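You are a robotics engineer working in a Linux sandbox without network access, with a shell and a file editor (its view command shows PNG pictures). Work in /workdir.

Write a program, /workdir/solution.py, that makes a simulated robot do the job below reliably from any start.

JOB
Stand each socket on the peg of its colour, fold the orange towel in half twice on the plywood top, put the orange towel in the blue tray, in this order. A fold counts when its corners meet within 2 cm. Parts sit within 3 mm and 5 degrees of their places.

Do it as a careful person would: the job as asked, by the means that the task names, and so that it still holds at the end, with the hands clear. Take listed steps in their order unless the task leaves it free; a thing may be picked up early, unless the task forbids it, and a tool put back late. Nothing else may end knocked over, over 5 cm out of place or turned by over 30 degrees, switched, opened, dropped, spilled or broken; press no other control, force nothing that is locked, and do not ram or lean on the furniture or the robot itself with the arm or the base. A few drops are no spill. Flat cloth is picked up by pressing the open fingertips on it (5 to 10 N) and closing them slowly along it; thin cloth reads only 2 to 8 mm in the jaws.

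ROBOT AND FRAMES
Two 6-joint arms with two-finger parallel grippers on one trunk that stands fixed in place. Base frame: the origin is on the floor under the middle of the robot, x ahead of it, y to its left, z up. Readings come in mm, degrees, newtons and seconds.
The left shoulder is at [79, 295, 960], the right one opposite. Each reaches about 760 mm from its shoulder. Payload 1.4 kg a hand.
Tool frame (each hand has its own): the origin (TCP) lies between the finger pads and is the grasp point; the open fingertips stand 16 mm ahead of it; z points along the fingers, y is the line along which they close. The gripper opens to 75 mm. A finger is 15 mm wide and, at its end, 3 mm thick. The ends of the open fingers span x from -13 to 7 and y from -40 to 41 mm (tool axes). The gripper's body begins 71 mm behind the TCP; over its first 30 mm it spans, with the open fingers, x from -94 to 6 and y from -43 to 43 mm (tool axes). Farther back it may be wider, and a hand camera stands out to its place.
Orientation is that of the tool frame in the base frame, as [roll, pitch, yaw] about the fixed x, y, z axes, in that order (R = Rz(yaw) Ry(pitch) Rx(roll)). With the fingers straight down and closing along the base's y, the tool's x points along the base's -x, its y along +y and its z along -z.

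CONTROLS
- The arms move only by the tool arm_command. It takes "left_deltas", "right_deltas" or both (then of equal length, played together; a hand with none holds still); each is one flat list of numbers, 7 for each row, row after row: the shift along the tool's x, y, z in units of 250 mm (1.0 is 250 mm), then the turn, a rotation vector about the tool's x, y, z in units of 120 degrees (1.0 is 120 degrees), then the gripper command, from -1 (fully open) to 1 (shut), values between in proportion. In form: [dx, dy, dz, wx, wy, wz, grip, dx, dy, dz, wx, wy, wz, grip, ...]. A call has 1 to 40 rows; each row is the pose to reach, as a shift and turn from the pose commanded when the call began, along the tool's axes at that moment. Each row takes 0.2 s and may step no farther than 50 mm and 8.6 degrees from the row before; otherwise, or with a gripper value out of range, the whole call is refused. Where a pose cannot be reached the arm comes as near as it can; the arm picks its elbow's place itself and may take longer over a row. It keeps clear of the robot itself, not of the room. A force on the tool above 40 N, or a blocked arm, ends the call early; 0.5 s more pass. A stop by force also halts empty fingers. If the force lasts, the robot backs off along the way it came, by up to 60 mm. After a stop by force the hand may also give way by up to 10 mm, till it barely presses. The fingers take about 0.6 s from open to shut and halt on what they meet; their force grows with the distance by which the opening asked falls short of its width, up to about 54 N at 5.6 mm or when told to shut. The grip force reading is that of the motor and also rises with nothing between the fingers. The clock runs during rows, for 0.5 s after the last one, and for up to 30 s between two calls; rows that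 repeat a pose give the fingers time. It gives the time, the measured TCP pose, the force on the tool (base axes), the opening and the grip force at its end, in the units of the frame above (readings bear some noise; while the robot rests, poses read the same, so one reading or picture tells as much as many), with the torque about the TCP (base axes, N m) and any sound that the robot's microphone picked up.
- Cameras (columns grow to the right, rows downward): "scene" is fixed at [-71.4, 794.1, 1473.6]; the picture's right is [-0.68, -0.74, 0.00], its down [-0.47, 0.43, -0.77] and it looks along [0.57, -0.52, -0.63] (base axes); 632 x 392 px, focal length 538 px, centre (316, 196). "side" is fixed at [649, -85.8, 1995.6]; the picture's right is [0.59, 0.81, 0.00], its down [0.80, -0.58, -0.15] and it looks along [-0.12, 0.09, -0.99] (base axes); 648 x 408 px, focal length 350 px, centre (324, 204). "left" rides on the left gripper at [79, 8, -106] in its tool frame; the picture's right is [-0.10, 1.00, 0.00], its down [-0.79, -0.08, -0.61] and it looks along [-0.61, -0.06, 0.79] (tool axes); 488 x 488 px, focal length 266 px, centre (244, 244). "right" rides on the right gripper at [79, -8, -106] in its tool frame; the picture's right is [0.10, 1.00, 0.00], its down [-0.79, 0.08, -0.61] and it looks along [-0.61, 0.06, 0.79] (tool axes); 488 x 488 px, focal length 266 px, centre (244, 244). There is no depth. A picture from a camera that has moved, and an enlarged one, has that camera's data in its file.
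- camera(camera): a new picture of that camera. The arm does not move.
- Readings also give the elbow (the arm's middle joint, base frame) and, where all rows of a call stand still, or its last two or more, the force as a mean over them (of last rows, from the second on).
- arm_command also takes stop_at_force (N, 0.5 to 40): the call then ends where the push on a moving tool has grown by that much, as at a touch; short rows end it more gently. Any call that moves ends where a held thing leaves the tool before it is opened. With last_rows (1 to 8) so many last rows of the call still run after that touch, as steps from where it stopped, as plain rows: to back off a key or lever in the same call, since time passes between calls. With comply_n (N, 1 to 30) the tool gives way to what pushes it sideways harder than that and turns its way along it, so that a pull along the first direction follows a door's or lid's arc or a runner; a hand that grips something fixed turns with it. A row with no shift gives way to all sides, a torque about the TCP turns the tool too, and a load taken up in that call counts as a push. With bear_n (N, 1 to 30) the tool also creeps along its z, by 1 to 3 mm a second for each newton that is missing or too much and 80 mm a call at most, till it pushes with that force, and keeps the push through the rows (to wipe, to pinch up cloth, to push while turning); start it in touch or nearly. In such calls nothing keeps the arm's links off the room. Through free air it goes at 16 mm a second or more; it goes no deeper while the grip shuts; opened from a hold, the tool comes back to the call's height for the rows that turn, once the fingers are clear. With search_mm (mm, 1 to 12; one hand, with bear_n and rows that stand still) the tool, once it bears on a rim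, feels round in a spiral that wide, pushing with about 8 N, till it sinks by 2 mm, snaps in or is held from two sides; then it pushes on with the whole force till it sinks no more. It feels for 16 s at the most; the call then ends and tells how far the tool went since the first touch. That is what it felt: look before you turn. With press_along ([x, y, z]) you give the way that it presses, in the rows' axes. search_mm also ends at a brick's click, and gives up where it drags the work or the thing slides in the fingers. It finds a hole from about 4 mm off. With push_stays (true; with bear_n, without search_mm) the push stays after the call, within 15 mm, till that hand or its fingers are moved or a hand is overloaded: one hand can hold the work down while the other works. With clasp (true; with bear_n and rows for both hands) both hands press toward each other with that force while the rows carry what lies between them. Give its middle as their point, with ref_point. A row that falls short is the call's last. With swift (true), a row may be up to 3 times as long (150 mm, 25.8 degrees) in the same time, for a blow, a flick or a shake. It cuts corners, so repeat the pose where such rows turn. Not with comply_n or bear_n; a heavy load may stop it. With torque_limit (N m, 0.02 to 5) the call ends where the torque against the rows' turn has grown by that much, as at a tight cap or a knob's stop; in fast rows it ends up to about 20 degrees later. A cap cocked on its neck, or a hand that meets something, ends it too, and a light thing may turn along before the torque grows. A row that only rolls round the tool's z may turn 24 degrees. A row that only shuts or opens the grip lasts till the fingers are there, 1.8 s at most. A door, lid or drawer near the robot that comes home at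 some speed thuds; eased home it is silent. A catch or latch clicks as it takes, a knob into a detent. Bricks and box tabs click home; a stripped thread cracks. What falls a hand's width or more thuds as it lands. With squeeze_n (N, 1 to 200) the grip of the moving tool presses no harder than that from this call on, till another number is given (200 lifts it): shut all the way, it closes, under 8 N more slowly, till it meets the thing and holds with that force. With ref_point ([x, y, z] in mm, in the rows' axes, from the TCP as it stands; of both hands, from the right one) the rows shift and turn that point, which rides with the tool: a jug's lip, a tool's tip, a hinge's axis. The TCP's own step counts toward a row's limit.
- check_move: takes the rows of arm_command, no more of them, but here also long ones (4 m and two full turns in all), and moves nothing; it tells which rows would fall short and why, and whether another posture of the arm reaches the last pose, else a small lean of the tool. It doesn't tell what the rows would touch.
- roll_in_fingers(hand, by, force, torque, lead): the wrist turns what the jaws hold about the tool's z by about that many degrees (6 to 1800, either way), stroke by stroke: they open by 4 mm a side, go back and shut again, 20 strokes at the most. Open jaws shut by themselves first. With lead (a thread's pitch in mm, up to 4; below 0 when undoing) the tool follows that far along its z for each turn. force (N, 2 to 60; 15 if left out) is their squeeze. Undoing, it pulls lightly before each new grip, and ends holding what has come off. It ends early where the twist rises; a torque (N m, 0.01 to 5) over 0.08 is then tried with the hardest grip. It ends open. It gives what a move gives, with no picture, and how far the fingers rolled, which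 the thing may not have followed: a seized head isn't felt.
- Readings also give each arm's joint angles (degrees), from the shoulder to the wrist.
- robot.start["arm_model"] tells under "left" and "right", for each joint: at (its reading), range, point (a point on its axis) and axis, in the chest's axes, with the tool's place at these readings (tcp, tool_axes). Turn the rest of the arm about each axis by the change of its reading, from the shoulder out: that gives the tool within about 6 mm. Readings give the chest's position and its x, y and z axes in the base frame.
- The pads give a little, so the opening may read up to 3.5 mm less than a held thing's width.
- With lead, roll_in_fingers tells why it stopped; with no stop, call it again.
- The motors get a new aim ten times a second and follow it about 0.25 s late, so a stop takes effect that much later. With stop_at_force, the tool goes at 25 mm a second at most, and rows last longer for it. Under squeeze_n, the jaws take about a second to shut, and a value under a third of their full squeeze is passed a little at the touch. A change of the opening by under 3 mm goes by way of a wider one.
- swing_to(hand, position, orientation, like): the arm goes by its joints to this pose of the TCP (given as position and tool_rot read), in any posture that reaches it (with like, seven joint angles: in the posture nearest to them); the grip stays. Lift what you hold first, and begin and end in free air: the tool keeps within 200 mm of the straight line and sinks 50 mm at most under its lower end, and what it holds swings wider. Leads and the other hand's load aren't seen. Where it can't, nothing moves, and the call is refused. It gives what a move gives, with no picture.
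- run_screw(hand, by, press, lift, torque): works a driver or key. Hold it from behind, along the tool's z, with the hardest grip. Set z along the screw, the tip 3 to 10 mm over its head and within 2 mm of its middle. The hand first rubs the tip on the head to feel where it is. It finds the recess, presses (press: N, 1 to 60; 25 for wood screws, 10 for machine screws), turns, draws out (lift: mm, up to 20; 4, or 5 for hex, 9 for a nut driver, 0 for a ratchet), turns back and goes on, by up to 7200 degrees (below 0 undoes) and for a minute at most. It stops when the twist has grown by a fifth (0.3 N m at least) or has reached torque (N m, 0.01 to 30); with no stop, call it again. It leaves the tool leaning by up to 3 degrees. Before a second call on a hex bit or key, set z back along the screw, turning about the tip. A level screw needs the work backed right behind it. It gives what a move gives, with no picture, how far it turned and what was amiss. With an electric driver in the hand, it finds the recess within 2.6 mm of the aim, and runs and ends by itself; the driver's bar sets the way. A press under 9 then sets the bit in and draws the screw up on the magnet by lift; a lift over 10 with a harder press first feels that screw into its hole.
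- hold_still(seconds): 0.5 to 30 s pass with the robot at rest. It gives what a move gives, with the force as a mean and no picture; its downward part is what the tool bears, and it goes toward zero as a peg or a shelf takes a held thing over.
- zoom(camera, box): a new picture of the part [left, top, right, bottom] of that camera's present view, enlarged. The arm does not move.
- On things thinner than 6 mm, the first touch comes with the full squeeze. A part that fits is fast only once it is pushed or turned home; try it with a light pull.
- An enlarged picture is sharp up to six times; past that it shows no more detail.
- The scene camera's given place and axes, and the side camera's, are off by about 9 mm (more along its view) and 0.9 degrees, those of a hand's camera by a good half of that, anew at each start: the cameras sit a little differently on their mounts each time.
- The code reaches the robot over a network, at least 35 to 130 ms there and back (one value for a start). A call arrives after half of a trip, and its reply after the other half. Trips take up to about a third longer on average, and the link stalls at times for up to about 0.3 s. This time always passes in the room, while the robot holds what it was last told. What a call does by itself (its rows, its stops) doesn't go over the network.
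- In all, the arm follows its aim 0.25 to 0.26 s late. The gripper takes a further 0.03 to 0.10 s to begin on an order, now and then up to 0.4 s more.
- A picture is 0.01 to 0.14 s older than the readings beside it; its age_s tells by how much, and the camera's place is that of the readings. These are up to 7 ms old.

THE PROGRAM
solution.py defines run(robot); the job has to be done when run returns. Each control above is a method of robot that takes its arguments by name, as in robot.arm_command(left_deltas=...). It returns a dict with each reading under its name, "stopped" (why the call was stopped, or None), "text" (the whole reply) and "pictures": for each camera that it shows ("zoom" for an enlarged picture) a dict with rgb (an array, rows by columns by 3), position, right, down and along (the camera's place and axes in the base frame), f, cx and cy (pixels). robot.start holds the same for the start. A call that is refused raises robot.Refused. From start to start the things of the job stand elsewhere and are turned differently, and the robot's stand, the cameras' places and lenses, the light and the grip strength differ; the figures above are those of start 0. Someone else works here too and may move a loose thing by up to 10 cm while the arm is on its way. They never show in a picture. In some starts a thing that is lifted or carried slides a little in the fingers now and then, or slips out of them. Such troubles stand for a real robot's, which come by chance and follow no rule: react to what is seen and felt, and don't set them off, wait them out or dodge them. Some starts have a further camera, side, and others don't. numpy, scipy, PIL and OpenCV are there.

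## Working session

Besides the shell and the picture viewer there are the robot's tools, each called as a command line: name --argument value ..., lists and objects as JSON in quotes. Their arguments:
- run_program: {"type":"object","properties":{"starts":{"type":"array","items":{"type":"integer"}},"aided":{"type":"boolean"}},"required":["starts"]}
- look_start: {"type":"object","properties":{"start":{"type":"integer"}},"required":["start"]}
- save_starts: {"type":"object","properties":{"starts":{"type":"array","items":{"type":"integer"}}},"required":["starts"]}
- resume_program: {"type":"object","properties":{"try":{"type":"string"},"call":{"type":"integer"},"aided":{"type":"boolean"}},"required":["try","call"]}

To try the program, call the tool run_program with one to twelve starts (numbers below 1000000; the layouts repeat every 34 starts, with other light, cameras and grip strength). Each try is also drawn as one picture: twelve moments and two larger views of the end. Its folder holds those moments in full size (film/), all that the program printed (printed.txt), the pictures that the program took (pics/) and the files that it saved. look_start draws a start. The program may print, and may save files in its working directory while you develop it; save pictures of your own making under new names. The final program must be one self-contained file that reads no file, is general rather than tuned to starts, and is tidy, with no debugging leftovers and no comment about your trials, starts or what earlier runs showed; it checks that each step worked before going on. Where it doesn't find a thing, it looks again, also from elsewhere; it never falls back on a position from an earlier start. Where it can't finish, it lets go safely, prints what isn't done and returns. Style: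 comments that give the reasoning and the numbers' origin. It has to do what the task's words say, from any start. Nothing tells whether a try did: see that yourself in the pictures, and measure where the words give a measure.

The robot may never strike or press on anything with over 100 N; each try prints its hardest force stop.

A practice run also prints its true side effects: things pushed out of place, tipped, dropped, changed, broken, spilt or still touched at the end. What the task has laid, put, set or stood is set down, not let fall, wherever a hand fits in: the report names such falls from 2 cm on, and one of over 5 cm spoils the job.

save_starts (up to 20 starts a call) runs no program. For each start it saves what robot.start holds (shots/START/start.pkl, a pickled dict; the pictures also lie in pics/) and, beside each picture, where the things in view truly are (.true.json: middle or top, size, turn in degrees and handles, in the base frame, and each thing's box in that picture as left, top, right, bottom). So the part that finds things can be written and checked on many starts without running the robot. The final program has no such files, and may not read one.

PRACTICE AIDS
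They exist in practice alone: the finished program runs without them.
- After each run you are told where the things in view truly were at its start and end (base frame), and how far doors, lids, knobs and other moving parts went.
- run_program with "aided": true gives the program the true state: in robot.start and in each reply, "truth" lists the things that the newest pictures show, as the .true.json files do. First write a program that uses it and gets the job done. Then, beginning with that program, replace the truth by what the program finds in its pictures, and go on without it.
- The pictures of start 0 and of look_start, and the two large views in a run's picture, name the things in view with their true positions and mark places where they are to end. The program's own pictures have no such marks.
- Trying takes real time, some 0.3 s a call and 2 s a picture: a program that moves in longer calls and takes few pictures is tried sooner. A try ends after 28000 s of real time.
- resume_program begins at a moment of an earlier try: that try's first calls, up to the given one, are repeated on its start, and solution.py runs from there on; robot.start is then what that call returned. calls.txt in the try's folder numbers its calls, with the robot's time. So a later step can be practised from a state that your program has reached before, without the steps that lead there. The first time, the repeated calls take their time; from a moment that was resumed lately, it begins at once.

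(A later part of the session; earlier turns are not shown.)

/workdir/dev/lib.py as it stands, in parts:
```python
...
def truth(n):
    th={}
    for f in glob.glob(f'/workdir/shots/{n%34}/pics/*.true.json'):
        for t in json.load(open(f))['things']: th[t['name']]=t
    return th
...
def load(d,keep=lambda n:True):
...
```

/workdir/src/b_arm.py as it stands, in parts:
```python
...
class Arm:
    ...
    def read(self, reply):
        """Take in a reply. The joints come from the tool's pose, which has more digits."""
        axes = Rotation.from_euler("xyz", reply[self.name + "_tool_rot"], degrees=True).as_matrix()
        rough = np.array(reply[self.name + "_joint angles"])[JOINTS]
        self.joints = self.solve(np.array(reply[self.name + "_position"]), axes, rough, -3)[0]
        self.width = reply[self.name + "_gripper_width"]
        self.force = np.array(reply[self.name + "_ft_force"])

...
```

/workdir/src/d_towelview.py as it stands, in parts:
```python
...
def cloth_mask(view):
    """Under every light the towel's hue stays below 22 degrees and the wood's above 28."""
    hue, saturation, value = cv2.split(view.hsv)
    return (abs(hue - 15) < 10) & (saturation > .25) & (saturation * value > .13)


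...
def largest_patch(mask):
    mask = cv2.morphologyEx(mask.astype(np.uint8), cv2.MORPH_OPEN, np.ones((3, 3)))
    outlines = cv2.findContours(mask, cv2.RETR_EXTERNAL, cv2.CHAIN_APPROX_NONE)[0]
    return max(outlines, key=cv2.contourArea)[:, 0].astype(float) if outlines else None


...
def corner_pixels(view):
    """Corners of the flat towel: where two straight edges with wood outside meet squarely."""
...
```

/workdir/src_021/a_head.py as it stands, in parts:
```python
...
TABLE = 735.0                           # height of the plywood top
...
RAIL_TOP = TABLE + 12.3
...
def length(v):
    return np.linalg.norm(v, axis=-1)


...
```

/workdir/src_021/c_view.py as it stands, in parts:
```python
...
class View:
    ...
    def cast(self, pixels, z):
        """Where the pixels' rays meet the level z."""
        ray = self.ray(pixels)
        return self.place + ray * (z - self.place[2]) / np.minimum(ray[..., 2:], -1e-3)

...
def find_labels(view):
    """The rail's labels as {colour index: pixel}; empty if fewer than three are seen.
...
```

```bash
cd /workdir && cat > dev/q1.py <<'E'
import sys
exec(open('/workdir/dev/lib.py').read())
start,arms,vs=load('023_start209',keep=lambda n:n>160)
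for v in vs:
    if v.arm is None: continue
    px=corner_pixels(v)
    print(v.n,v.arm.name,v.joints.round(1),v.way.round(1),'cam',v.place.round(), [v.cast(p,TABLE+1.5)[:2].round(1).tolist() for p in px])
E
python3 dev/q1.py; grep -n "" runs/023_start209/calls.txt | sed -n '205,245p' | cut -c1-220
```

```text
161 right [26.  34.3 77.  58.8 89.4 -1.6] [ 1.  1. -1.  1. -1. -1.] cam [ 352. -170.  992.] [[751.4, 227.8]]
163 right [ 23.4  41.4  70.2  58.9  86.7 -18.4] [-1.  1. -1.  1. -1. -1.] cam [ 401. -198.  970.] []
165 right [29.6 40.5 72.7 57.9 93.  17. ] [ 1. -1.  1.  1.  1.  1.] cam [ 345. -110.  967.] []
167 right [ 17.9  27.4  69.8  65.8  78.7 -33. ] [-1. -1. -1.  1. -1. -1.] cam [ 402. -253. 1053.] [[763.3, -189.2], [743.0, 231.9], [389.7, 168.1]]
169 right [ 41.6  19.   82.4  60.3 107.   41.2] [ 1.  1. -1.  1.  1.  1.] cam [ 258.  -52. 1044.] [[411.3, -206.8], [794.9, 232.4], [397.4, 180.9]]
171 right [26.6 15.9 79.5 64.4 89.9 -0.9] [-1.  1. -1.  1. -1. -1.] cam [ 307. -186. 1083.] [[777.2, -193.0], [770.8, 237.2], [399.4, 177.6]]
173 right [13.  25.2 81.  73.7 90.   0.1] [-1.  1. -1.  1.  1.  1.] cam [ 316. -248. 1055.] [[775.8, -208.4], [394.0, 131.8], [419.6, -232.1]]
175 right [ 14.3   6.4 131.4  17.1  90.6   0.9] [ 1. -1.  1. -1.  1.  1.] cam [ 258. -257.  908.] [[899.0, -192.8], [426.1, -225.7]]
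177 right [ 5.5 31.8 95.9 52.4 89.8 41.9] [-1.  1. -1.  1. -1.  1.] cam [ 343. -194.  949.] [[411.2, -241.4]]
179 right [ 24.6  29.2 102.7  48.4  90.2 -59.5] [ 1. -1.  1. -1.  1. -1.] cam [ 391. -270.  939.] [[398.1, -219.0], [372.1, 164.5]]
181 right [ 33.4  31.2  62.   60.6 105.5  36.8] [ 1.  1. -1.  1.  1.  1.] cam [ 343.  -50. 1049.] [[702.1, -182.7], [657.7, 186.5]]
183 right [34.1 29.9 55.8 79.5 96.  32.7] [ 1. -1. -1.  1. -1. -1.] cam [ 294.  -74. 1107.] [[388.9, -221.5], [660.1, 186.3], [345.5, 147.1]]
185 right [ 38.2  34.6  57.9  63.  107.4  41.7] [ 1.  1.  1. -1.  1.  1.] cam [ 330.  -14. 1042.] [[701.5, -184.2], [658.0, 185.1]]
187 right [ 42.1  21.7  70.5  69.8 100.   39.3] [ 1. -1.  1.  1. -1. -1.] cam [ 250.  -46. 1087.] [[388.2, -221.3], [703.2, -182.4], [345.4, 146.8]]
189 left [ 34.5  26.7 106.8  37.5  83.7 -51.5] [ 1.  1. -1.  1. -1. -1.] cam [357. 228. 923.] [[703.8, -201.3]]
195 right [ 17.9  22.2 112.2  38.2  80.6 -75.6] [-1.  1.  1. -1. -1. -1.] cam [ 422. -297.  916.] [[636.5, 187.3], [389.4, -224.9]]
204 left [ 32.   37.8  91.7  42.4  82.7 -60.3] [-1.  1. -1. -1. -1. -1.] cam [422. 213. 910.] [[494.7, 160.5]]
205 right [ 23.5  30.4 103.   36.   81.3 -63.6] [-1.  1. -1. -1. -1. -1.] cam [ 436. -251.  902.] [[491.5, -202.1], [334.5, -199.1]]
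212 right [37.4 35.8 60.8 73.3 94.3 40.1] [ 1.  1. -1.  1.  1.  1.] cam [ 294.  -31. 1056.] [[334.4, -202.2], [495.6, -202.1]]
214 right [11.2 53.8 57.  62.9 90.7 13.9] [-1.  1. -1.  1. -1. -1.] cam [ 421. -197.  946.] []
222 right [24.1 35.  91.1 48.2 91.  26.9] [ 1. -1. -1.  1.  1.  1.] cam [ 315. -127.  943.] []
224 right [43.7 68.7 34.4 71.5 91.3 46.4] [ 1.  1. -1.  1.  1.  1.] cam [321.  64. 920.] [[509.1, 181.5]]
230 right [ 52.1  46.2  45.2  74.5 102.6  54. ] [ 1. -1. -1.  1.  1.  1.] cam [ 252.   76. 1028.] [[332.2, 14.8], [515.7, 199.1]]
232 right [ 59.4  44.6  44.7  72.5 112.8  62.6] [ 1. -1. -1. -1.  1.  1.] cam [ 220.  114. 1024.] [[332.6, 13.6], [514.7, -1.3], [517.0, 197.2]]
234 right [ 59.5  42.1  43.7  79.6 103.5  58.2] [ 0.8 -1.  -1.   1.  -1.  -1. ] cam [ 195.   89. 1064.] [[332.3, 13.8], [511.1, 0.3], [515.6, 197.7], [365.6, 221.3]]
205:205 301.3 s camera
206:206 304.0 s arm_command
207:207 305.2 s arm_command
208:208 307.2 s arm_command
209:209 309.5 s arm_command
210:210 314.0 s arm_command
211:211 317.6 s arm_command
212:212 317.8 s camera
213:213 320.4 s arm_command
214:214 320.5 s camera
215:215 323.6 s arm_command
216:216 325.0 s arm_command
217:217 326.4 s arm_command
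218:218 327.6 s arm_command
219:219 331.7 s arm_command
220:220 333.5 s arm_command
221:221 335.3 s arm_command
222:222 335.4 s camera
223:223 339.7 s arm_command
224:224 339.8 s camera
225:225 342.9 s arm_command
226:226 344.1 s arm_command
227:227 345.8 s arm_command
228:228 348.0 s arm_command
229:229 350.1 s arm_command
230:230 350.2 s camera
231:231 351.7 s arm_command
232:232 351.8 s camera
233:233 352.9 s arm_command
234:234 353.0 s camera
235:235 354.0 s arm_command
236:236 360.2 s arm_command
```

```bash
cd /workdir && cat > dev/q1.py <<'E'
import sys
exec(open('/workdir/dev/lib.py').read())
start,arms,vs=load('023_start209',keep=lambda n:n>150)
th=truth(209)
for k,t in th.items(): print(k,{a:b for a,b in t.items() if a not in('name','box')})
for v in vs:
    if v.arm is None: continue
    L=find_labels(v)
    print(v.n,v.arm.name,v.joints.round(1),{k:v.cast(p,RAIL_TOP)[:2].round(1).tolist() for k,p in L.items() if k in(0,4,5,6)})
E
python3 dev/q1.py | cut -c1-260
```

```text
orange banded socket {'centre': [442.0, 241.0, 754.0], 'size': [22.0, 21.0, 38.0], 'yaw': 122.0, 'tilt': 0, 'foot_top_z': [735.0, 773.0]}
purple banded socket {'centre': [446.0, 399.0, 754.0], 'size': [22.0, 21.0, 38.0], 'yaw': -100.0, 'tilt': 0, 'foot_top_z': [735.0, 773.0]}
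yellow banded socket {'centre': [395.0, 208.0, 754.0], 'size': [23.0, 22.0, 38.0], 'yaw': -178.0, 'tilt': 0, 'foot_top_z': [735.0, 773.0]}
green banded socket {'centre': [573.0, 497.0, 754.0], 'size': [24.0, 23.0, 38.0], 'yaw': 84.0, 'tilt': 0, 'foot_top_z': [735.0, 773.0]}
blue banded socket {'centre': [449.0, 168.0, 754.0], 'size': [27.0, 26.0, 38.0], 'yaw': 169.0, 'tilt': 0, 'foot_top_z': [735.0, 773.0]}
red banded socket {'centre': [382.0, 436.0, 754.0], 'size': [31.0, 29.0, 38.0], 'yaw': -177.0, 'tilt': 0, 'foot_top_z': [735.0, 773.0]}
white banded socket {'centre': [443.0, 499.0, 754.0], 'size': [33.0, 32.0, 38.0], 'yaw': 2.0, 'tilt': 0, 'foot_top_z': [735.0, 773.0]}
orange towel {'centre': [530.0, -35.0, 736.0], 'corners': [[710.0, -200.0, 736.0], [664.0, 168.0, 736.0], [350.0, 129.0, 736.0], [395.0, -238.0, 736.0]], 'top_z': 749.0, 'own_corners': [[350.0, 129.0, 736.0], [395.0, -238.0, 736.0], [710.0, -200.0, 736.0], [66
plywood top {'top': [580.0, -20.0, 735.0], 'size': [1240.0, 520.0], 'yaw': -90.0}
blue tray {'centre': [564.0, -414.0, 750.0], 'size': [270.0, 260.0, 30.0], 'yaw': -75.0, 'tilt': 0, 'foot_top_z': [735.0, 765.0]}
socket set leaflet {'centre': [715.0, 392.0, 868.0], 'size': [420.0, 193.0, 265.0], 'yaw': -91.0, 'tilt': 0, 'foot_top_z': [735.0, 1000.0]}
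152 left [-10.2  51.7  53.8  56.   91.7  -1.7] {0: [517.4, 443.2], 4: [517.2, 298.9]}
154 left [ 2.6 49.8 58.1 54.3 91.8 -1.2] {}
156 left [12.2 53.4 50.9 57.5 91.8 -1.5] {}
161 right [26.  34.3 77.  58.8 89.4 -1.6] {}
163 right [ 23.4  41.4  70.2  58.9  86.7 -18.4] {}
165 right [29.6 40.5 72.7 57.9 93.  17. ] {}
167 right [ 17.9  27.4  69.8  65.8  78.7 -33. ] {}
169 right [ 41.6  19.   82.4  60.3 107.   41.2] {}
171 right [26.6 15.9 79.5 64.4 89.9 -0.9] {}
173 right [13.  25.2 81.  73.7 90.   0.1] {}
175 right [ 14.3   6.4 131.4  17.1  90.6   0.9] {}
177 right [ 5.5 31.8 95.9 52.4 89.8 41.9] {}
179 right [ 24.6  29.2 102.7  48.4  90.2 -59.5] {}
181 right [ 33.4  31.2  62.   60.6 105.5  36.8] {}
183 right [34.1 29.9 55.8 79.5 96.  32.7] {4: [519.1, 310.1], 5: [519.2, 270.1], 6: [518.9, 229.2]}
185 right [ 38.2  34.6  57.9  63.  107.4  41.7] {}
187 right [ 42.1  21.7  70.5  69.8 100.   39.3] {4: [518.7, 309.3], 5: [518.7, 269.4], 6: [518.4, 228.4]}
189 left [ 34.5  26.7 106.8  37.5  83.7 -51.5] {}
195 right [ 17.9  22.2 112.2  38.2  80.6 -75.6] {}
204 left [ 32.   37.8  91.7  42.4  82.7 -60.3] {}
205 right [ 23.5  30.4 103.   36.   81.3 -63.6] {}
212 right [37.4 35.8 60.8 73.3 94.3 40.1] {4: [515.9, 307.6], 5: [516.3, 267.9], 6: [516.3, 227.2]}
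214 right [11.2 53.8 57.  62.9 90.7 13.9] {}
222 right [24.1 35.  91.1 48.2 91.  26.9] {}
224 right [43.7 68.7 34.4 71.5 91.3 46.4] {}
230 right [ 52.1  46.2  45.2  74.5 102.6  54. ] {0: [521.2, 457.6], 4: [520.6, 311.5], 5: [520.4, 271.2], 6: [520.1, 229.9]}
232 right [ 59.4  44.6  44.7  72.5 112.8  62.6] {0: [523.1, 457.8], 4: [521.8, 311.0], 5: [521.7, 270.7], 6: [521.1, 229.2]}
234 right [ 59.5  42.1  43.7  79.6 103.5  58.2] {0: [521.5, 457.5], 4: [520.8, 310.5], 5: [520.5, 270.3], 6: [519.9, 229.2]}
```

```bash
cd /workdir && ls runs/023_start209; head -c 1500 runs/023_start209/printed.txt; echo; for d in runs/021_start* runs/022_start*; do echo -n "$(basename $d) "; grep -E "fold1|fold2|end |laid" $d/out.txt | tail -n +3| cut -d' ' -f2- | tr '\n' '|' | tr -s ' '; echo; done
```

```text
calls.pkl
calls.txt
film
film.png
log.pkl
out.txt
pics
printed.txt
solution.py

021_start148 GAP fold1 [-2 -1 2] [-4 0 4] [501 154 736] 0.51 747.0| laid [ 2. -1.1 22.6]|laid [[499, 143, 738], [478, 72, 781], [481, 73, 756], [501, 143, 736]] 781.0|GAP fold2 [-2 0 2] [-6 14 0] [-3 8 6] [504 157 736] 0.26 756.0|GAP end [-2 0 2] [-6 14 0] [-3 8 6] [504 157 736] 0.26 756.0|GAP end [0 2 1] [2 9 2] [2 6 6] [ 738 -392 740] 0.26 758.0|
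021_start149 GAP fold1 [-2 0 2] [-3 2 4] [453 53 736] 0.52 747.0| laid [ 0.6 -0.3 13.2]|laid [[450, 44, 738], [439, -20, 765], [443, -21, 743], [453, 44, 736]] 767.0|GAP fold2 [-3 0 2] [-1 4 3] [ 2 -3 5] [453 44 736] 0.26 759.0|GAP end [-3 0 2] [-1 4 3] [ 2 -3 5] [453 44 736] 0.26 759.0|GAP end [-1 2 1] [2 3 3] [2 0 6] [ 557 -454 740] 0.26 755.0|
021_start150 GAP fold1 [ 2 -3 1] [-2 3 4] [502 99 736] 0.51 750.0| laid [-0.6 -3.5 14.6]|laid [[502, 88, 738], [484, 17, 765], [488, 21, 744], [501, 91, 736]] 767.0|GAP fold2 [ 1 -2 1] [-2 2 2] [-1 -1 6] [503 101 736] 0.26 752.0|GAP end [ 1 -2 1] [-2 2 2] [-1 -1 6] [503 101 736] 0.26 752.0|GAP end [0 2 2] [-2 4 2] [-3 2 6] [ 602 -362 740] 0.26 757.0|
021_start151 GAP fold1 [ 3 -3 1] [-4 0 3] [503 98 736] 0.5 747.0| laid [ 1.1 0.7 13.2]|laid [[498, 42, 738], [460, -5, 747], [484, -15, 757], [496, 49, 736]] 792.0|GAP fold2 [ 2 -7 2] [-26 -25 40] [ -1 -17 32] [495 71 736] 0.25 777.0|GAP end [ 2 -7 2] [-26 -25 40] [ -1 -17 32] [495 71 736] 0.25 777.0|GAP end [ 4 -10 2] [-13 24 0] [8 6 8] [ 552 -379 740] 0.27 760.0|
021_start152 GAP fold1 [-2 -4 16] [-2 2 3] [480 143 736] 0.51 753.0| laid [-2.9 -3.2 13. ]|laid [[480, 130, 739], [459, 61, 762], [464, 63, 747], [478, 132, 736]] 767.0|GAP fold2 [ 2 -2 1] [4 3 2] [ 7 -5 5] [478 132 736] 0.27 752.0|GAP end [ 2 -2 1] [4 3 2] [ 7 -5 5] [478 132 736] 0.27 752.0|GAP end [2 2 2] [5 6 3] [5 3 5] [ 572 -313 740] 0.27 758.0|
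021_start153 GAP fold1 [-5 2 1] [-1 4 3] [499 207 736] 0.5 747.0| laid [ 1.2 -3.2 14.4]|laid [[495, 197, 737], [478, 119, 768], [480, 121, 748], [501, 194, 736]] 772.0|GAP fold2 [-6 2 2] [-8 6 2] [-5 0 5] [499 195 736] 0.26 763.0|GAP end [-6 2 2] [-8 6 2] [-5 0 5] [499 195 736] 0.26 763.0|GAP end [-4 6 2] [-4 9 2] [-5 6 6] [ 692 -323 740] 0.26 756.0|
021_start154 GAP fold1 [-2 0 2] [-1 2 3] [450 204 736] 0.52 747.0| laid [-1.9 -4.2 12.5]|laid [[446, 193, 737], [432, 119, 764], [437, 125, 745], [449, 192, 736]] 767.0|GAP fold2 [-3 1 1] [-2 7 3] [-1 3 5] [450 195 736] 0.26 759.0|GAP end [-3 1 1] [-2 7 3] [-1 3 5] [450 195 736] 0.26 759.0|GAP end [-2 1 1] [-2 7 2] [-2 5 4] [ 638 -266 740] 0.26 757.0|
021_start155 GAP fold1 [ 0 -2 2] [-4 1 3] [447 155 736] 0.51 746.0| laid [-1.5 -2.1 14. ]|laid [[448, 149, 738], [430, 92, 773], [436, 83, 743], [448, 150, 736]] 781.0|GAP fold2 [ 1 -1 2] [-6 2 3] [-1 -6 13] [447 150 736] 0.25 758.0|GAP end [ 1 -1 2] [-6 2 3] [-1 -6 13] [447 150 736] 0.25 758.0|GAP end [0 1 2] [-5 3 2] [-4 -1 12] [ 550 -339 740] 0.26 758.0|
021_start156 GAP fold1 [-3 1 2] [-4 0 5] [451 151 736] 0.53 748.0| laid [ 1.8 1.9 14.4]|laid [[449, 142, 737], [433, 75, 767], [438, 76, 744], [452, 140, 736]] 771.0|GAP fold2 [-3 1 1] [-7 9 2] [-3 4 5] [452 143 736] 0.26 753.0|GAP end [-3 1 1] [-7 9 2] [-3 4 5] [452 143 736] 0.26 753.0|GAP end [-2 1 1] [-6 8 2] [-6 5 5] [ 541 -339 740] 0.27 757.0|
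021_start157 GAP fold1 [-2 -2 2] [-2 4 3] [501 207 736] 0.51 748.0| laid [-1.4 -2.3 13.5]|laid [[499, 194, 738], [479, 121, 766], [485, 125, 745], [500, 195, 736]] 768.0|GAP fold2 [-2 -1 2] [-4 6 2] [-2 2 5] [503 201 736] 0.26 751.0|GAP end [-2 -1 2] [-4 6 2] [-2 2 5] [503 201 736] 0.26 751.0|GAP end [0 2 1] [0 7 2] [-1 6 6] [ 661 -332 740] 0.26 757.0|
021_start158 GAP fold1 [ 1 -1 1] [-5 -1 4] [451 104 736] 0.51 746.0| laid [ 0.7 1.5 14.8]|laid [[454, 84, 737], [426, 35, 785], [416, 21, 785], [454, 85, 736]] 785.0|GAP fold2 [ 0 -1 1] [-13 13 1] [-17 -7 6] [454 85 736] 0.25 765.0|GAP end [ 0 -1 1] [-13 13 1] [-17 -7 6] [454 85 736] 0.25 765.0|GAP end [0 1 2] [-11 12 3] [-14 -6 6] [ 535 -389 740] 0.26 759.0|
021_start159 GAP fold1 [-1 -3 2] [-2 2 5] [452 199 736] 0.5 748.0| laid [ 0.6 -2.2 12.7]|laid [[453, 195, 738], [439, 128, 765], [443, 129, 752], [454, 197, 736]] 768.0|GAP fold2 [-1 -2 2] [-4 4 2] [-3 -2 8] [454 197 736] 0.25 752.0|GAP end [-1 -2 2] [-4 4 2] [-3 -2 8] [454 197 736] 0.25 752.0|GAP end [-1 2 1] [-3 5 2] [-4 4 7] [ 581 -301 740] 0.26 757.0|
022_start160 GAP fold1 [-4 4 1] [2 5 3] [499 106 736] 0.51 746.0| laid [ 3.3 0.7 13.9]|laid [[494, 100, 737], [485, 35, 774], [484, 27, 743], [498, 96, 736]] 774.0|GAP fold2 [-4 4 1] [-1 4 2] [-3 3 6] [501 114 736] 0.26 756.0|GAP end [-4 4 1] [-1 4 2] [-3 3 6] [501 114 736] 0.26 756.0|GAP end [-4 3 1] [-1 6 2] [-4 5 4] [ 558 -366 740] 0.26 758.0|
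022_start161 GAP fold1 [-1 0 2] [2 6 3] [449 206 736] 0.51 748.0| laid [-0.8 -1.4 12.9]|laid [[447, 195, 738], [437, 126, 764], [437, 125, 744], [448, 195, 736]] 766.0|GAP fold2 [-1 0 2] [0 1 3] [ 0 -2 5] [448 195 736] 0.26 751.0|GAP end [-1 0 2] [0 1 3] [ 0 -2 5] [448 195 736] 0.26 751.0|GAP end [-1 2 1] [1 3 3] [-1 2 5] [ 584 -270 740] 0.26 756.0|
022_start162 GAP fold1 [-3 1 1] [-1 4 3] [501 108 736] 0.51 748.0| laid [ 1. -0.1 16.4]|laid [[497, 100, 737], [482, 29, 769], [486, 31, 746], [500, 98, 736]] 769.0|GAP fold2 [-3 2 1] [-3 7 2] [-1 3 5] [501 107 736] 0.26 751.0|GAP end [-3 2 1] [-3 7 2] [-1 3 5] [501 107 736] 0.26 751.0|GAP end [-1 3 1] [1 7 3] [0 6 5] [ 685 -428 740] 0.26 756.0|
022_start163 GAP fold1 [-4 3 4] [1 4 4] [554 102 736] 0.51 747.0| laid [-0.4 -1.6 11.5]|laid [[549, 94, 737], [530, 19, 769], [533, 20, 750], [553, 90, 736]] 770.0|GAP fold2 [-4 3 1] [-5 7 2] [-4 2 5] [553 90 736] 0.26 760.0|GAP end [-4 3 1] [-5 7 2] [-4 2 5] [553 90 736] 0.26 760.0|GAP end [-3 3 1] [-4 5 3] [-6 4 5] [ 602 -368 740] 0.26 757.0|
022_start164 GAP fold1 [-4 1 4] [0 3 4] [499 60 736] 0.52 747.0| laid [ 1.9 -0.2 12.9]|laid [[495, 53, 737], [488, -14, 766], [489, -14, 747], [498, 51, 736]] 767.0|GAP fold2 [-3 2 1] [1 7 2] [3 1 5] [498 51 736] 0.26 755.0|GAP end [-3 2 1] [1 7 2] [3 1 5] [498 51 736] 0.26 755.0|GAP end [-2 2 1] [2 4 2] [2 2 6] [ 596 -394 740] 0.26 756.0|
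022_start165 
022_start166 GAP fold1 [-4 3 1] [1 3 5] [553 105 736] 0.51 746.0| laid [-2.8 -3.3 13.2]|laid [[550, 103, 737], [525, 29, 767], [523, 29, 750], [554, 100, 736]] 768.0|GAP fold2 [-4 3 2] [-9 8 2] [-11 6 8] [559 121 736] 0.27 755.0|GAP end [-4 3 2] [-9 8 2] [-11 6 8] [559 121 736] 0.27 755.0|GAP end [-3 4 2] [-8 8 3] [-11 6 7] [ 725 -375 740] 0.26 758.0|
022_start167 GAP fold1 [0 1 2] [1 5 5] [500 57 736] 0.51 747.0| laid [ 1.1 -2.8 12.1]|laid [[499, 48, 738], [489, -24, 762], [490, -26, 743], [499, 46, 736]] 765.0|GAP fold2 [0 1 2] [ 6 -2 2] [ 6 -6 5] [497 47 736] 0.26 752.0|GAP end [0 1 2] [ 6 -2 2] [ 6 -6 5] [497 47 736] 0.26 752.0|GAP end [0 3 2] [5 2 3] [4 0 5] [ 566 -415 740] 0.26 756.0|
022_start168 GAP fold1 [-4 3 1] [2 5 4] [449 158 736] 0.51 746.0| laid [-0.6 0.3 14.7]|laid [[444, 151, 737], [432, 83, 763], [433, 84, 743], [449, 148, 736]] 782.0|GAP fold2 [-4 3 1] [-2 10 2] [-4 8 7] [450 160 736] 0.26 755.0|GAP end [-4 3 1] [-2 10 2] [-4 8 7] [450 160 736] 0.26 755.0|GAP end [-4 2 1] [-2 6 2] [-4 6 6] [ 640 -297 740] 0.26 757.0|
022_start169 GAP fold1 [-5 2 1] [0 3 5] [502 209 736] 0.51 746.0| laid [ 2.2 -0.2 16.4]|laid [[496, 200, 737], [481, 125, 769], [486, 130, 749], [501, 198, 736]] 773.0|GAP fold2 [-5 2 1] [ 2 13 0] [4 7 4] [501 198 736] 0.27 760.0|GAP end [-5 2 1] [ 2 13 0] [4 7 4] [501 198 736] 0.27 760.0|GAP end [-5 1 1] [4 5 2] [3 4 4] [ 566 -292 740] 0.26 761.0|
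022_start185 GAP fold1 [ 0 -2 2] [0 6 3] [505 102 736] 0.51 750.0| laid [-1.4 -0.8 12. ]|laid [[504, 93, 738], [486, 23, 768], [490, 24, 745], [504, 93, 736]] 768.0|GAP fold2 [-1 -1 2] [-2 2 2] [-3 0 6] [508 105 736] 0.26 755.0|GAP end [-1 -1 2] [-2 2 2] [-3 0 6] [508 105 736] 0.26 755.0|GAP end [-1 2 1] [-2 5 3] [-3 3 5] [ 549 -385 740] 0.26 756.0|
022_start192 
```

```bash
cd /workdir && cat src/g_cloth.py; cat dev/mk.sh; cat src/z*.py | head -120
```

```text
# ---------------------------------------------------------------- handling cloth

def touch_down(rig, arm, tip, axes, opening):
    """Bring the open fingertips straight down to `tip`. Tells whether they got there, for
    an arm stops short without a word where it would come too near the other one."""
    place, axes = tip_pose(arm, tip, axes)
    arm.grip = grip_for(opening)
    rig.move(arm, place + 24 * Z, axes, 25)
    rig.settle(arm, place + 22 * Z, axes, 2.5)
    rig.move(arm, place - Z, axes, 6, False)
    note('  at', arm.pose()[0] - place)  #D
    return length(arm.pose()[0] - place) < 12


def pinch(rig, arm, tip, axes, opening, newtons, drift=(0, 0, 0)):
    """Press the open fingertips down round `tip` and shut them slowly, raising a pleat, while
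    the hand moves by `drift`. Gives the thickness of what they hold."""
    if not touch_down(rig, arm, at_height(tip, TABLE), axes, opening):
        return 0
    sideways = np.linalg.solve(arm.forward(arm.joints)[2], np.r_[drift, 0, 0, 0]) / opening
    for _ in range(4):                  # a pleat that gives way ends the call and the push with it
        rig.press(arm, newtons)
        note('  touch', tip_of(arm) - at_height(tip, TABLE), arm.pose()[1][2, 1] * 57, arm.force)  #D
        openings = [*np.arange(arm.width - 3.2, 0, -3.2), 0, 0]
        aims = [arm.aim + sideways * (arm.width - mm) for mm in openings]
        if not rig.send({arm: aims}, grips=[grip_for(mm) for mm in openings]):
            break
    note('  pinch', arm.name, arm.width, tip_of(arm) - at_height(tip, TABLE))  #D
    return arm.width


def scoop(rig, arm, edge, inward, tilt):
    """Slide one finger under a folded edge, which bulges, and shut the other onto it.

    That takes all layers flat, where a pleat would shift them. Gives their thickness.
    """
    along = np.cross(inward, Z)
    axes, opening = turn(tilt * along) @ hand_axes(bearing(along), 0), 50
    tip = at_height(edge - 12 * inward, TABLE) + (opening / 2 + 2) * axes[:, 1]
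    arm.grip = grip_for(opening)
    rig.move(arm, *tip_pose(arm, tip + 70 * Z, axes))
    if not touch_down(rig, arm, tip, axes, opening):
        return 0
    rig.press(arm, 2)                   # to feel the table; a finger that went on pressing would jam
    place, axes = arm.pose()
    note('scoop0', tilt, np.degrees(np.arcsin(axes[2, :2])), tip_of(arm) - tip, arm.force)  #D
    rig.follow({arm: [(place - Z + reach * inward, axes) for reach in (0, 36)]}, 5, False)
    note('scoop1', tip_of(arm) - tip, arm.force)  #D
    openings = np.linspace(opening, 0, 9)[[*range(1, 9), 8, 8]]
    rig.send({arm: [arm.aim] * len(openings)}, grips=[grip_for(mm) for mm in openings])
    rig.open_to({arm: 0}, 2)
    note('  pinch', arm.name, arm.width, tip_of(arm) - tip)  #D
    return arm.width


#!/bin/bash
# usage: mk.sh experiment.py
cd /workdir; cat src/[a-y]_*.py dev/dbg.py dev/$1 > solution.py; python3 -m py_compile solution.py; datecat: 'src/z*.py': No such file or directory
```

```bash
cd /workdir && cat > dev/q2.py <<'E'
import sys,re
exec(open('/workdir/dev/lib.py').read())
for d in sorted(glob.glob('/workdir/runs/02[123]_start*')):
    name=os.path.basename(d); T=open(d+'/out.txt').read().splitlines()
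    far=[l for l in T if 'far right' in l and 'None' not in l]
    if len(far)<2: continue
    n=int(far[-1].split()[0])
    start,arms,vs=load(name,keep=lambda k:k==n)
    v=vs[0]
    o=v.cast(largest_patch(cloth_mask(v)),TABLE+2)
    fl=o[np.argmax(o@(X+Y))]; nl=o[np.argmax(o@(-X+Y))]
    g=[l for l in T if 'fold2' in l]
    tw=[l for l in T if 'towel [' in l]
    prev=[l for l in tw if int(l.split()[0])<n][-1]; nxt=[l for l in tw if int(l.split()[0])>n][0]
    cal=[l for l in T if ' cal ' in l][-1].split()[-1]
    print(name[4:],v.joints[1:4].round(),'L',length(fl-nl).round(),prev.split('towel')[1],far[-1].split('right')[1],nxt.split('towel')[1],cal,re.findall(r'\[[^\]]*\]',g[0])[1:3] if g else '')
E
python3 dev/q2.py
```

```text
start148 [68. 37. 74.] L 154.0  [372. 156. 368. 156.]  4.3 [-3.   4.5  0. ]  [190. 170. 184. 152.] 0.7 ['[-6 14  0]', '[-3  8  6]']
start149 [42. 86. 52.] L 159.0  [378. 158. 372. 158.]  4.8 [2.  2.9 0. ]  [188. 162. 182. 166.] 0.82 ['[-1  4  3]', '[ 2 -3  5]']
start150 [60. 52. 69.] L 156.0  [374. 160. 364. 160.]  5.3 [-2.1 -0.6  0. ]  [190. 166. 184. 160.] 0.51 ['[-2  2  2]', '[-1 -1  6]']
start151 [54. 64. 63.] L 153.0  [376. 146. 362. 158.]  3.8 [1.7 0.2 0. ]  [178. 168. 172. 164.] 0.51 ['[-26 -25  40]', '[ -1 -17  32]']
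start152 [66. 40. 74.] L 166.0  [378. 156. 375. 165.]  5.0 [ 4.9 -6.8  0. ]  [183. 167. 183. 167.] 0.52 ['[4 3 2]', '[ 7 -5  5]']
start153 [63. 45. 58.] L 151.0  [378. 156. 370. 156.]  5.0 [-2.7 -2.5  0. ]  [186. 164. 184. 156.] 0.59 ['[-8  6  2]', '[-5  0  5]']
start154 [63. 45. 67.] L 156.0  [376. 158. 368. 156.]  5.2 [-0.3  0.2  0. ]  [188. 168. 194. 158.] 0.63 ['[-2  7  3]', '[-1  3  5]']
start155 [60. 51. 69.] L 158.0  [374. 152. 368. 158.]  4.0 [2.  4.1 0. ]  [184. 166. 180. 166.] 0.66 ['[-6  2  3]', '[-1 -6 13]']
start156 [54. 62. 61.] L 154.0  [374. 156. 368. 156.]  4.3 [-3.2 -0.6  0. ]  [190. 166. 186. 156.] 0.45 ['[-7  9  2]', '[-3  4  5]']
start157 [63. 43. 58.] L 158.0  [376. 158. 372. 158.]  4.4 [2.  1.7 0. ]  [188. 172. 192. 166.] 0.53 ['[-4  6  2]', '[-2  2  5]']
start158 [50. 71. 60.] L 157.0  [376. 158. 368. 156.]  3.3 [  1.2 -11.6   0. ]  [180. 168. 195. 146.] 0.35 ['[-13  13   1]', '[-17  -7   6]']
start159 [66. 39. 70.] L 155.0  [368. 154. 366. 156.]  4.2 [0.6 2.8 0. ]  [186. 166. 186. 160.] 0.58 ['[-4  4  2]', '[-3 -2  8]']
start160 [55. 61. 61.] L 153.0  [374. 160. 366. 158.]  4.6 [-2.3  5.6  0. ]  [195. 163. 188. 153.] 0.45 ['[-1  4  2]', '[-3  3  6]']
start161 [63. 44. 66.] L 156.0  [372. 158. 366. 156.]  6.5 [0.8 4.1 0. ]  [186. 162. 184. 162.] 1.09 ['[0 1 3]', '[ 0 -2  5]']
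start162 [61. 49. 70.] L 155.0  [376. 156. 370. 154.]  5.0 [-2.2  3.1  0. ]  [190. 166. 186. 158.] 0.56 ['[-3  7  2]', '[-1  3  5]']
start163 [65. 41. 68.] L 153.0  [374. 160. 376. 156.]  4.7 [-0.4  0.5  0. ]  [184. 168. 186. 158.] 0.35 ['[-5  7  2]', '[-4  2  5]']
start164 [50. 71. 58.] L 156.0  [374. 160. 370. 156.]  4.6 [-1.2  4.5  0. ]  [186. 164. 192. 158.] 0.6 ['[1 7 2]', '[3 1 5]']
start166 [65. 40. 65.] L 154.0  [376. 158. 370. 158.]  4.5 [-4.9  4.5  0. ]  [191. 168. 190. 156.] 0.27 ['[-9  8  2]', '[-11   6   8]']
start167 [50. 71. 58.] L 159.0  [374. 160. 372. 158.]  4.6 [ 2.9 -0.5  0. ]  [184. 168. 180. 166.] 0.7 ['[ 6 -2  2]', '[ 6 -6  5]']
start168 [63. 47. 73.] L 155.0  [378. 162. 370. 156.]  4.2 [-1.   0.3  0. ]  [196. 168. 190. 154.] 0.33 ['[-2 10  2]', '[-4  8  7]']
start169 [65. 41. 61.] L 153.0  [374. 160. 370. 156.]  6.0 [-1.3  2.5  0. ]  [174. 180. 190. 164.] 0.76 ['[ 2 13  0]', '[4 7 4]']
start185 [61. 50. 69.] L 158.0  [372. 160. 366. 158.]  5.2 [-1.6 -2.7  0. ]  [189. 163. 188. 157.] 0.35 ['[-2  2  2]', '[-3  0  6]']
start199 [54. 62. 60.] L 154.0  [372. 158. 372. 156.]  5.3 [-4.2 -1.2  0. ]  [186. 160. 188. 156.] 0.53 
start200 [65. 41. 65.] L 153.0  [378. 162. 372. 158.]  4.2 [-2.1  8.5  0. ]  [197. 172. 192. 152.] 0.45 
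start201 [50. 71. 58.] L 158.0  [376. 158. 370. 156.]  4.3 [4.  0.6 0. ]  [180. 164. 180. 168.] 0.48 
start202 [62. 48. 73.] L 154.0  [372. 160. 368. 156.]  5.2 [-2.8  0.9  0. ]  [192. 166. 186. 154.] 0.34 
start203 [64. 44. 60.] L 154.0  [374. 158. 372. 156.]  5.7 [2.3 5.4 0. ]  [182. 168. 190. 168.] 0.71 
start204 [67. 38. 71.] L 150.0  [374. 158. 368. 156.]  4.5 [-5.5  2.   0. ]  [190. 170. 189. 154.] 0.47 
start205 [63. 47. 49.] L 151.0  [374. 162. 370. 158.]  5.6 [1.7 5.2 0. ]  [179. 181. 194. 162.] 0.52 
start206 [64. 44. 51.] L 158.0  [376. 158. 370. 158.]  4.1 [0.5 0.5 0. ]  [172. 184. 190. 172.] 0.6 
start207 [60. 52. 69.] L 152.0  [378. 158. 372. 156.]  4.0 [-6.   1.5  0. ]  [196. 168. 191. 152.] 0.38 
start208 [64. 43. 49.] L 258.0  [378. 160. 374. 160.]  6.1 [1.1 4.3 0. ]  [193. 178. 196. 160.] 0.57 
start209 [69. 34. 72.] L 158.0  [374. 160. 366. 156.]  4.2 [10.1 11.   0. ]  [204. 174. 190. 151.] 0.74 
start226 [50. 71. 60.] L 155.0  [376. 158. 370. 156.]  5.5 [-2.6  1.8  0. ]  [190. 164. 190. 156.] 0.51 
```

```bash
cd /workdir && cat > dev/q3.py <<'E'
import sys,re
exec(open('/workdir/dev/lib.py').read())
for d in sorted(glob.glob('/workdir/runs/02[123]_start*')):
    name=os.path.basename(d); T=open(d+'/out.txt').read().splitlines()
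    far=[l for l in T if 'far right' in l and 'None' not in l]
    if len(far)<2: continue
    cal=[l for l in T if ' cal ' in l][-1]; nc=int(cal.split()[0])
    tw=[l for l in T if 'towel [' in l]; n1=int(tw[0].split()[0]); n=int(far[-1].split()[0])
    start,arms,vs=load(name,keep=lambda k:nc<k<=n1)
    C=np.array(truth(int(name[9:]))['orange towel']['corners'])
    off=[]
    for v in vs:
        for p in corner_pixels(v):
            q=v.cast(p,TABLE+1.5); off.append(q-C[length(C-q).argmin()])
    g=[l for l in T if 'fold2' in l]
    nxt=[l for l in tw if int(l.split()[0])>n][0]
    print(name[4:],np.median(off,0)[:2].round(),vs[0].l['errors'][3:].round(1),cal.split()[-1],nxt.split('towel')[1],re.findall(r'\[[^\]]*\]',g[0])[1:3] if g else '')
E
python3 dev/q3.py
```

```text
start148 [  2. -13.] [-3.8  1.1  1.3  3.7  3.6 -0.3  0.1  0.3 -0.2 -1.5] 0.7  [190. 170. 184. 152.] ['[-6 14  0]', '[-3  8  6]']
start149 [-1.  1.] [ 0.4 -1.9 -3.1  3.8 -0.3 -5.6  0.2 -0.3 -0.2  0.1] 0.82  [188. 162. 182. 166.] ['[-1  4  3]', '[ 2 -3  5]']
start150 [-2. -6.] [-0.8  1.   1.3 -1.   0.2 -6.5 -0.1  0.1  0.2 -1.1] 0.51  [190. 166. 184. 160.] ['[-2  2  2]', '[-1 -1  6]']
start151 [-1. -0.] [-0.4 -0.7  2.7 -3.7  1.6  1.9 -0.1  0.  -0.  -0.8] 0.51  [178. 168. 172. 164.] ['[-26 -25  40]', '[ -1 -17  32]']
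start152 [ 1. -2.] [-0.2  0.1  7.1 -0.4  1.   1.8  0.   0.5 -0.2 -0.7] 0.52  [183. 167. 183. 167.] ['[4 3 2]', '[ 7 -5  5]']
start153 [-3.  7.] [ 2.  -0.8 -1.2 -5.2  1.3  2.9 -0.1  0.1  0.1 -0.1] 0.59  [186. 164. 184. 156.] ['[-8  6  2]', '[-5  0  5]']
start154 [ 2. -6.] [-1.5  1.9 -4.2 -1.2  1.   5.4  0.1  0.1 -0.  -2.1] 0.63  [188. 168. 194. 158.] ['[-2  7  3]', '[-1  3  5]']
start155 [-5. -2.] [-0.2  2.   4.2  6.8 -9.8 -8.3 -0.  -0.2  0.1 -2.4] 0.66  [184. 166. 180. 166.] ['[-6  2  3]', '[-1 -6 13]']
start156 [-8. 10.] [ 2.8  1.7  0.4  3.4  1.2 -2.2 -0.1  0.1  0.  -2. ] 0.45  [190. 166. 186. 156.] ['[-7  9  2]', '[-3  4  5]']
start157 [-10.  21.] [ 5.6  0.9 -2.3 -3.1 -1.9  2.9  0.1  0.  -0.2 -2.1] 0.53  [188. 172. 192. 166.] ['[-4  6  2]', '[-2  2  5]']
start158 [-1. -2.] [-0.7  0.9 -0.1 -5.6  6.4  8.  -0.1 -0.3 -0.   0.2] 0.35  [180. 168. 195. 146.] ['[-13  13   1]', '[-17  -7   6]']
start159 [-2.  6.] [ 1.6  0.2 -4.   2.2 -2.7  1.   0.1  0.6 -0.1 -1.7] 0.58  [186. 166. 186. 160.] ['[-4  4  2]', '[-3 -2  8]']
start160 [-5.  6.] [ 2.5  1.5 -2.5 -4.8 -0.4  4.9  0.2 -0.2  0.1 -1.3] 0.45  [195. 163. 188. 153.] ['[-1  4  2]', '[-3  3  6]']
start161 [-4. 18.] [ 3.6 -0.7  3.6  3.7  3.8 -7.6  0.  -0.  -0.3 -3.9] 1.09  [186. 162. 184. 162.] ['[0 1 3]', '[ 0 -2  5]']
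start162 [-1. -0.] [-0.6 -0.5  1.4  3.5  6.5 -2.5  0.3 -0.5 -0.2  0.1] 0.56  [190. 166. 186. 158.] ['[-3  7  2]', '[-1  3  5]']
start163 [-6.  8.] [ 3.3  0.7  2.9 -8.2  0.2  4.8 -0.   0.2  0.  -2.3] 0.35  [184. 168. 186. 158.] ['[-5  7  2]', '[-4  2  5]']
start164 [-4.  3.] [ 1.7  2.5 -0.4  2.2  0.4 -7.6  0.4 -0.2 -0.1 -1.3] 0.6  [186. 164. 192. 158.] ['[1 7 2]', '[3 1 5]']
start166 [ 0. 15.] [ 2.9 -2.1 -0.2 -6.1  0.6 -7.1 -0.   0.1 -0.  -0.9] 0.27  [191. 168. 190. 156.] ['[-9  8  2]', '[-11   6   8]']
start167 [-5.  2.] [ 1.   2.1  0.1  5.3  2.5 -6.1 -0.2 -0.  -0.4 -0.9] 0.7  [184. 168. 180. 166.] ['[ 6 -2  2]', '[ 6 -6  5]']
start168 [ 2. -9.] [-3.2  0.6 -0.3 -9.6 -2.1  7.6  0.1 -0.1  0.1  1.2] 0.33  [196. 168. 190. 154.] ['[-2 10  2]', '[-4  8  7]']
start169 [-4.  1.] [ 0.5  0.8 -0.5  5.5 -3.5 -6.4  0.  -0.3 -0.1 -1. ] 0.76  [174. 180. 190. 164.] ['[ 2 13  0]', '[4 7 4]']
start185 [-0. -0.] [-0.4 -0.6  2.7 -2.3  1.8  2.3  0.   0.   0.   0.1] 0.35  [189. 163. 188. 157.] ['[-2  2  2]', '[-3  0  6]']
start199 [-9. 16.] [ 4.2  1.4  1.2 -4.3 -3.3 -1.3  0.3 -0.1  0.  -2. ] 0.53  [186. 160. 188. 156.] 
start200 [ 1. 16.] [  2.9  -1.9  -0.6   6.2   4.5 -12.6  -0.1   0.1  -0.2   1.1] 0.45  [197. 172. 192. 152.] 
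start201 [-7.  2.] [ 1.   2.4  0.7 -0.  -1.3  2.4  0.2 -0.4 -0.1 -1.3] 0.48  [180. 164. 180. 168.] 
start202 [  2. -11.] [-3.2  0.6 -0.6  3.   3.7 -1.4 -0.2  0.4 -0.1 -1.6] 0.34  [192. 166. 186. 154.] 
start203 [2. 3.] [ 0.3  1.1 -0.5  2.2 -8.1  5.1  0.3 -0.3 -0.  -1.5] 0.71  [182. 168. 190. 168.] 
start204 [-3.  5.] [ 1.3 -0.6 -4.3 -1.3 -2.  -0.2 -0.  -0.  -0.1 -0.6] 0.47  [190. 170. 189. 154.] 
start205 [-4. -2.] [ 0.4  3.  -0.5 -0.9  3.8  2.4  0.1 -0.4 -0.1 -0.8] 0.52  [179. 181. 194. 162.] 
start206 [-5. 13.] [ 3.1  0.6  4.7  0.5  0.8 -2.1 -0.1 -0.2 -0.  -1.8] 0.6  [172. 184. 190. 172.] 
start207 [ 0. -4.] [ -1.1  -0.   -2.9   2.4   5.9 -10.   -0.2   0.1  -0.   -0.1] 0.38  [196. 168. 191. 152.] 
start208 [-2. 20.] [ 3.4 -2.7 -0.7 -5.6  6.   9.8 -0.  -0.3 -0.1  0.5] 0.57  [193. 178. 196. 160.] 
start209 [-6. 17.] [ 5.5 -1.  -2.9  8.8 -1.  -1.3 -0.   0.1 -0.1 -0.8] 0.74  [204. 174. 190. 151.] 
start226 [-1. -4.] [-0.5  0.9  0.1 -1.2 -1.9  2.7  0.   0.   0.2 -0.7] 0.51  [190. 164. 190. 156.] 
```

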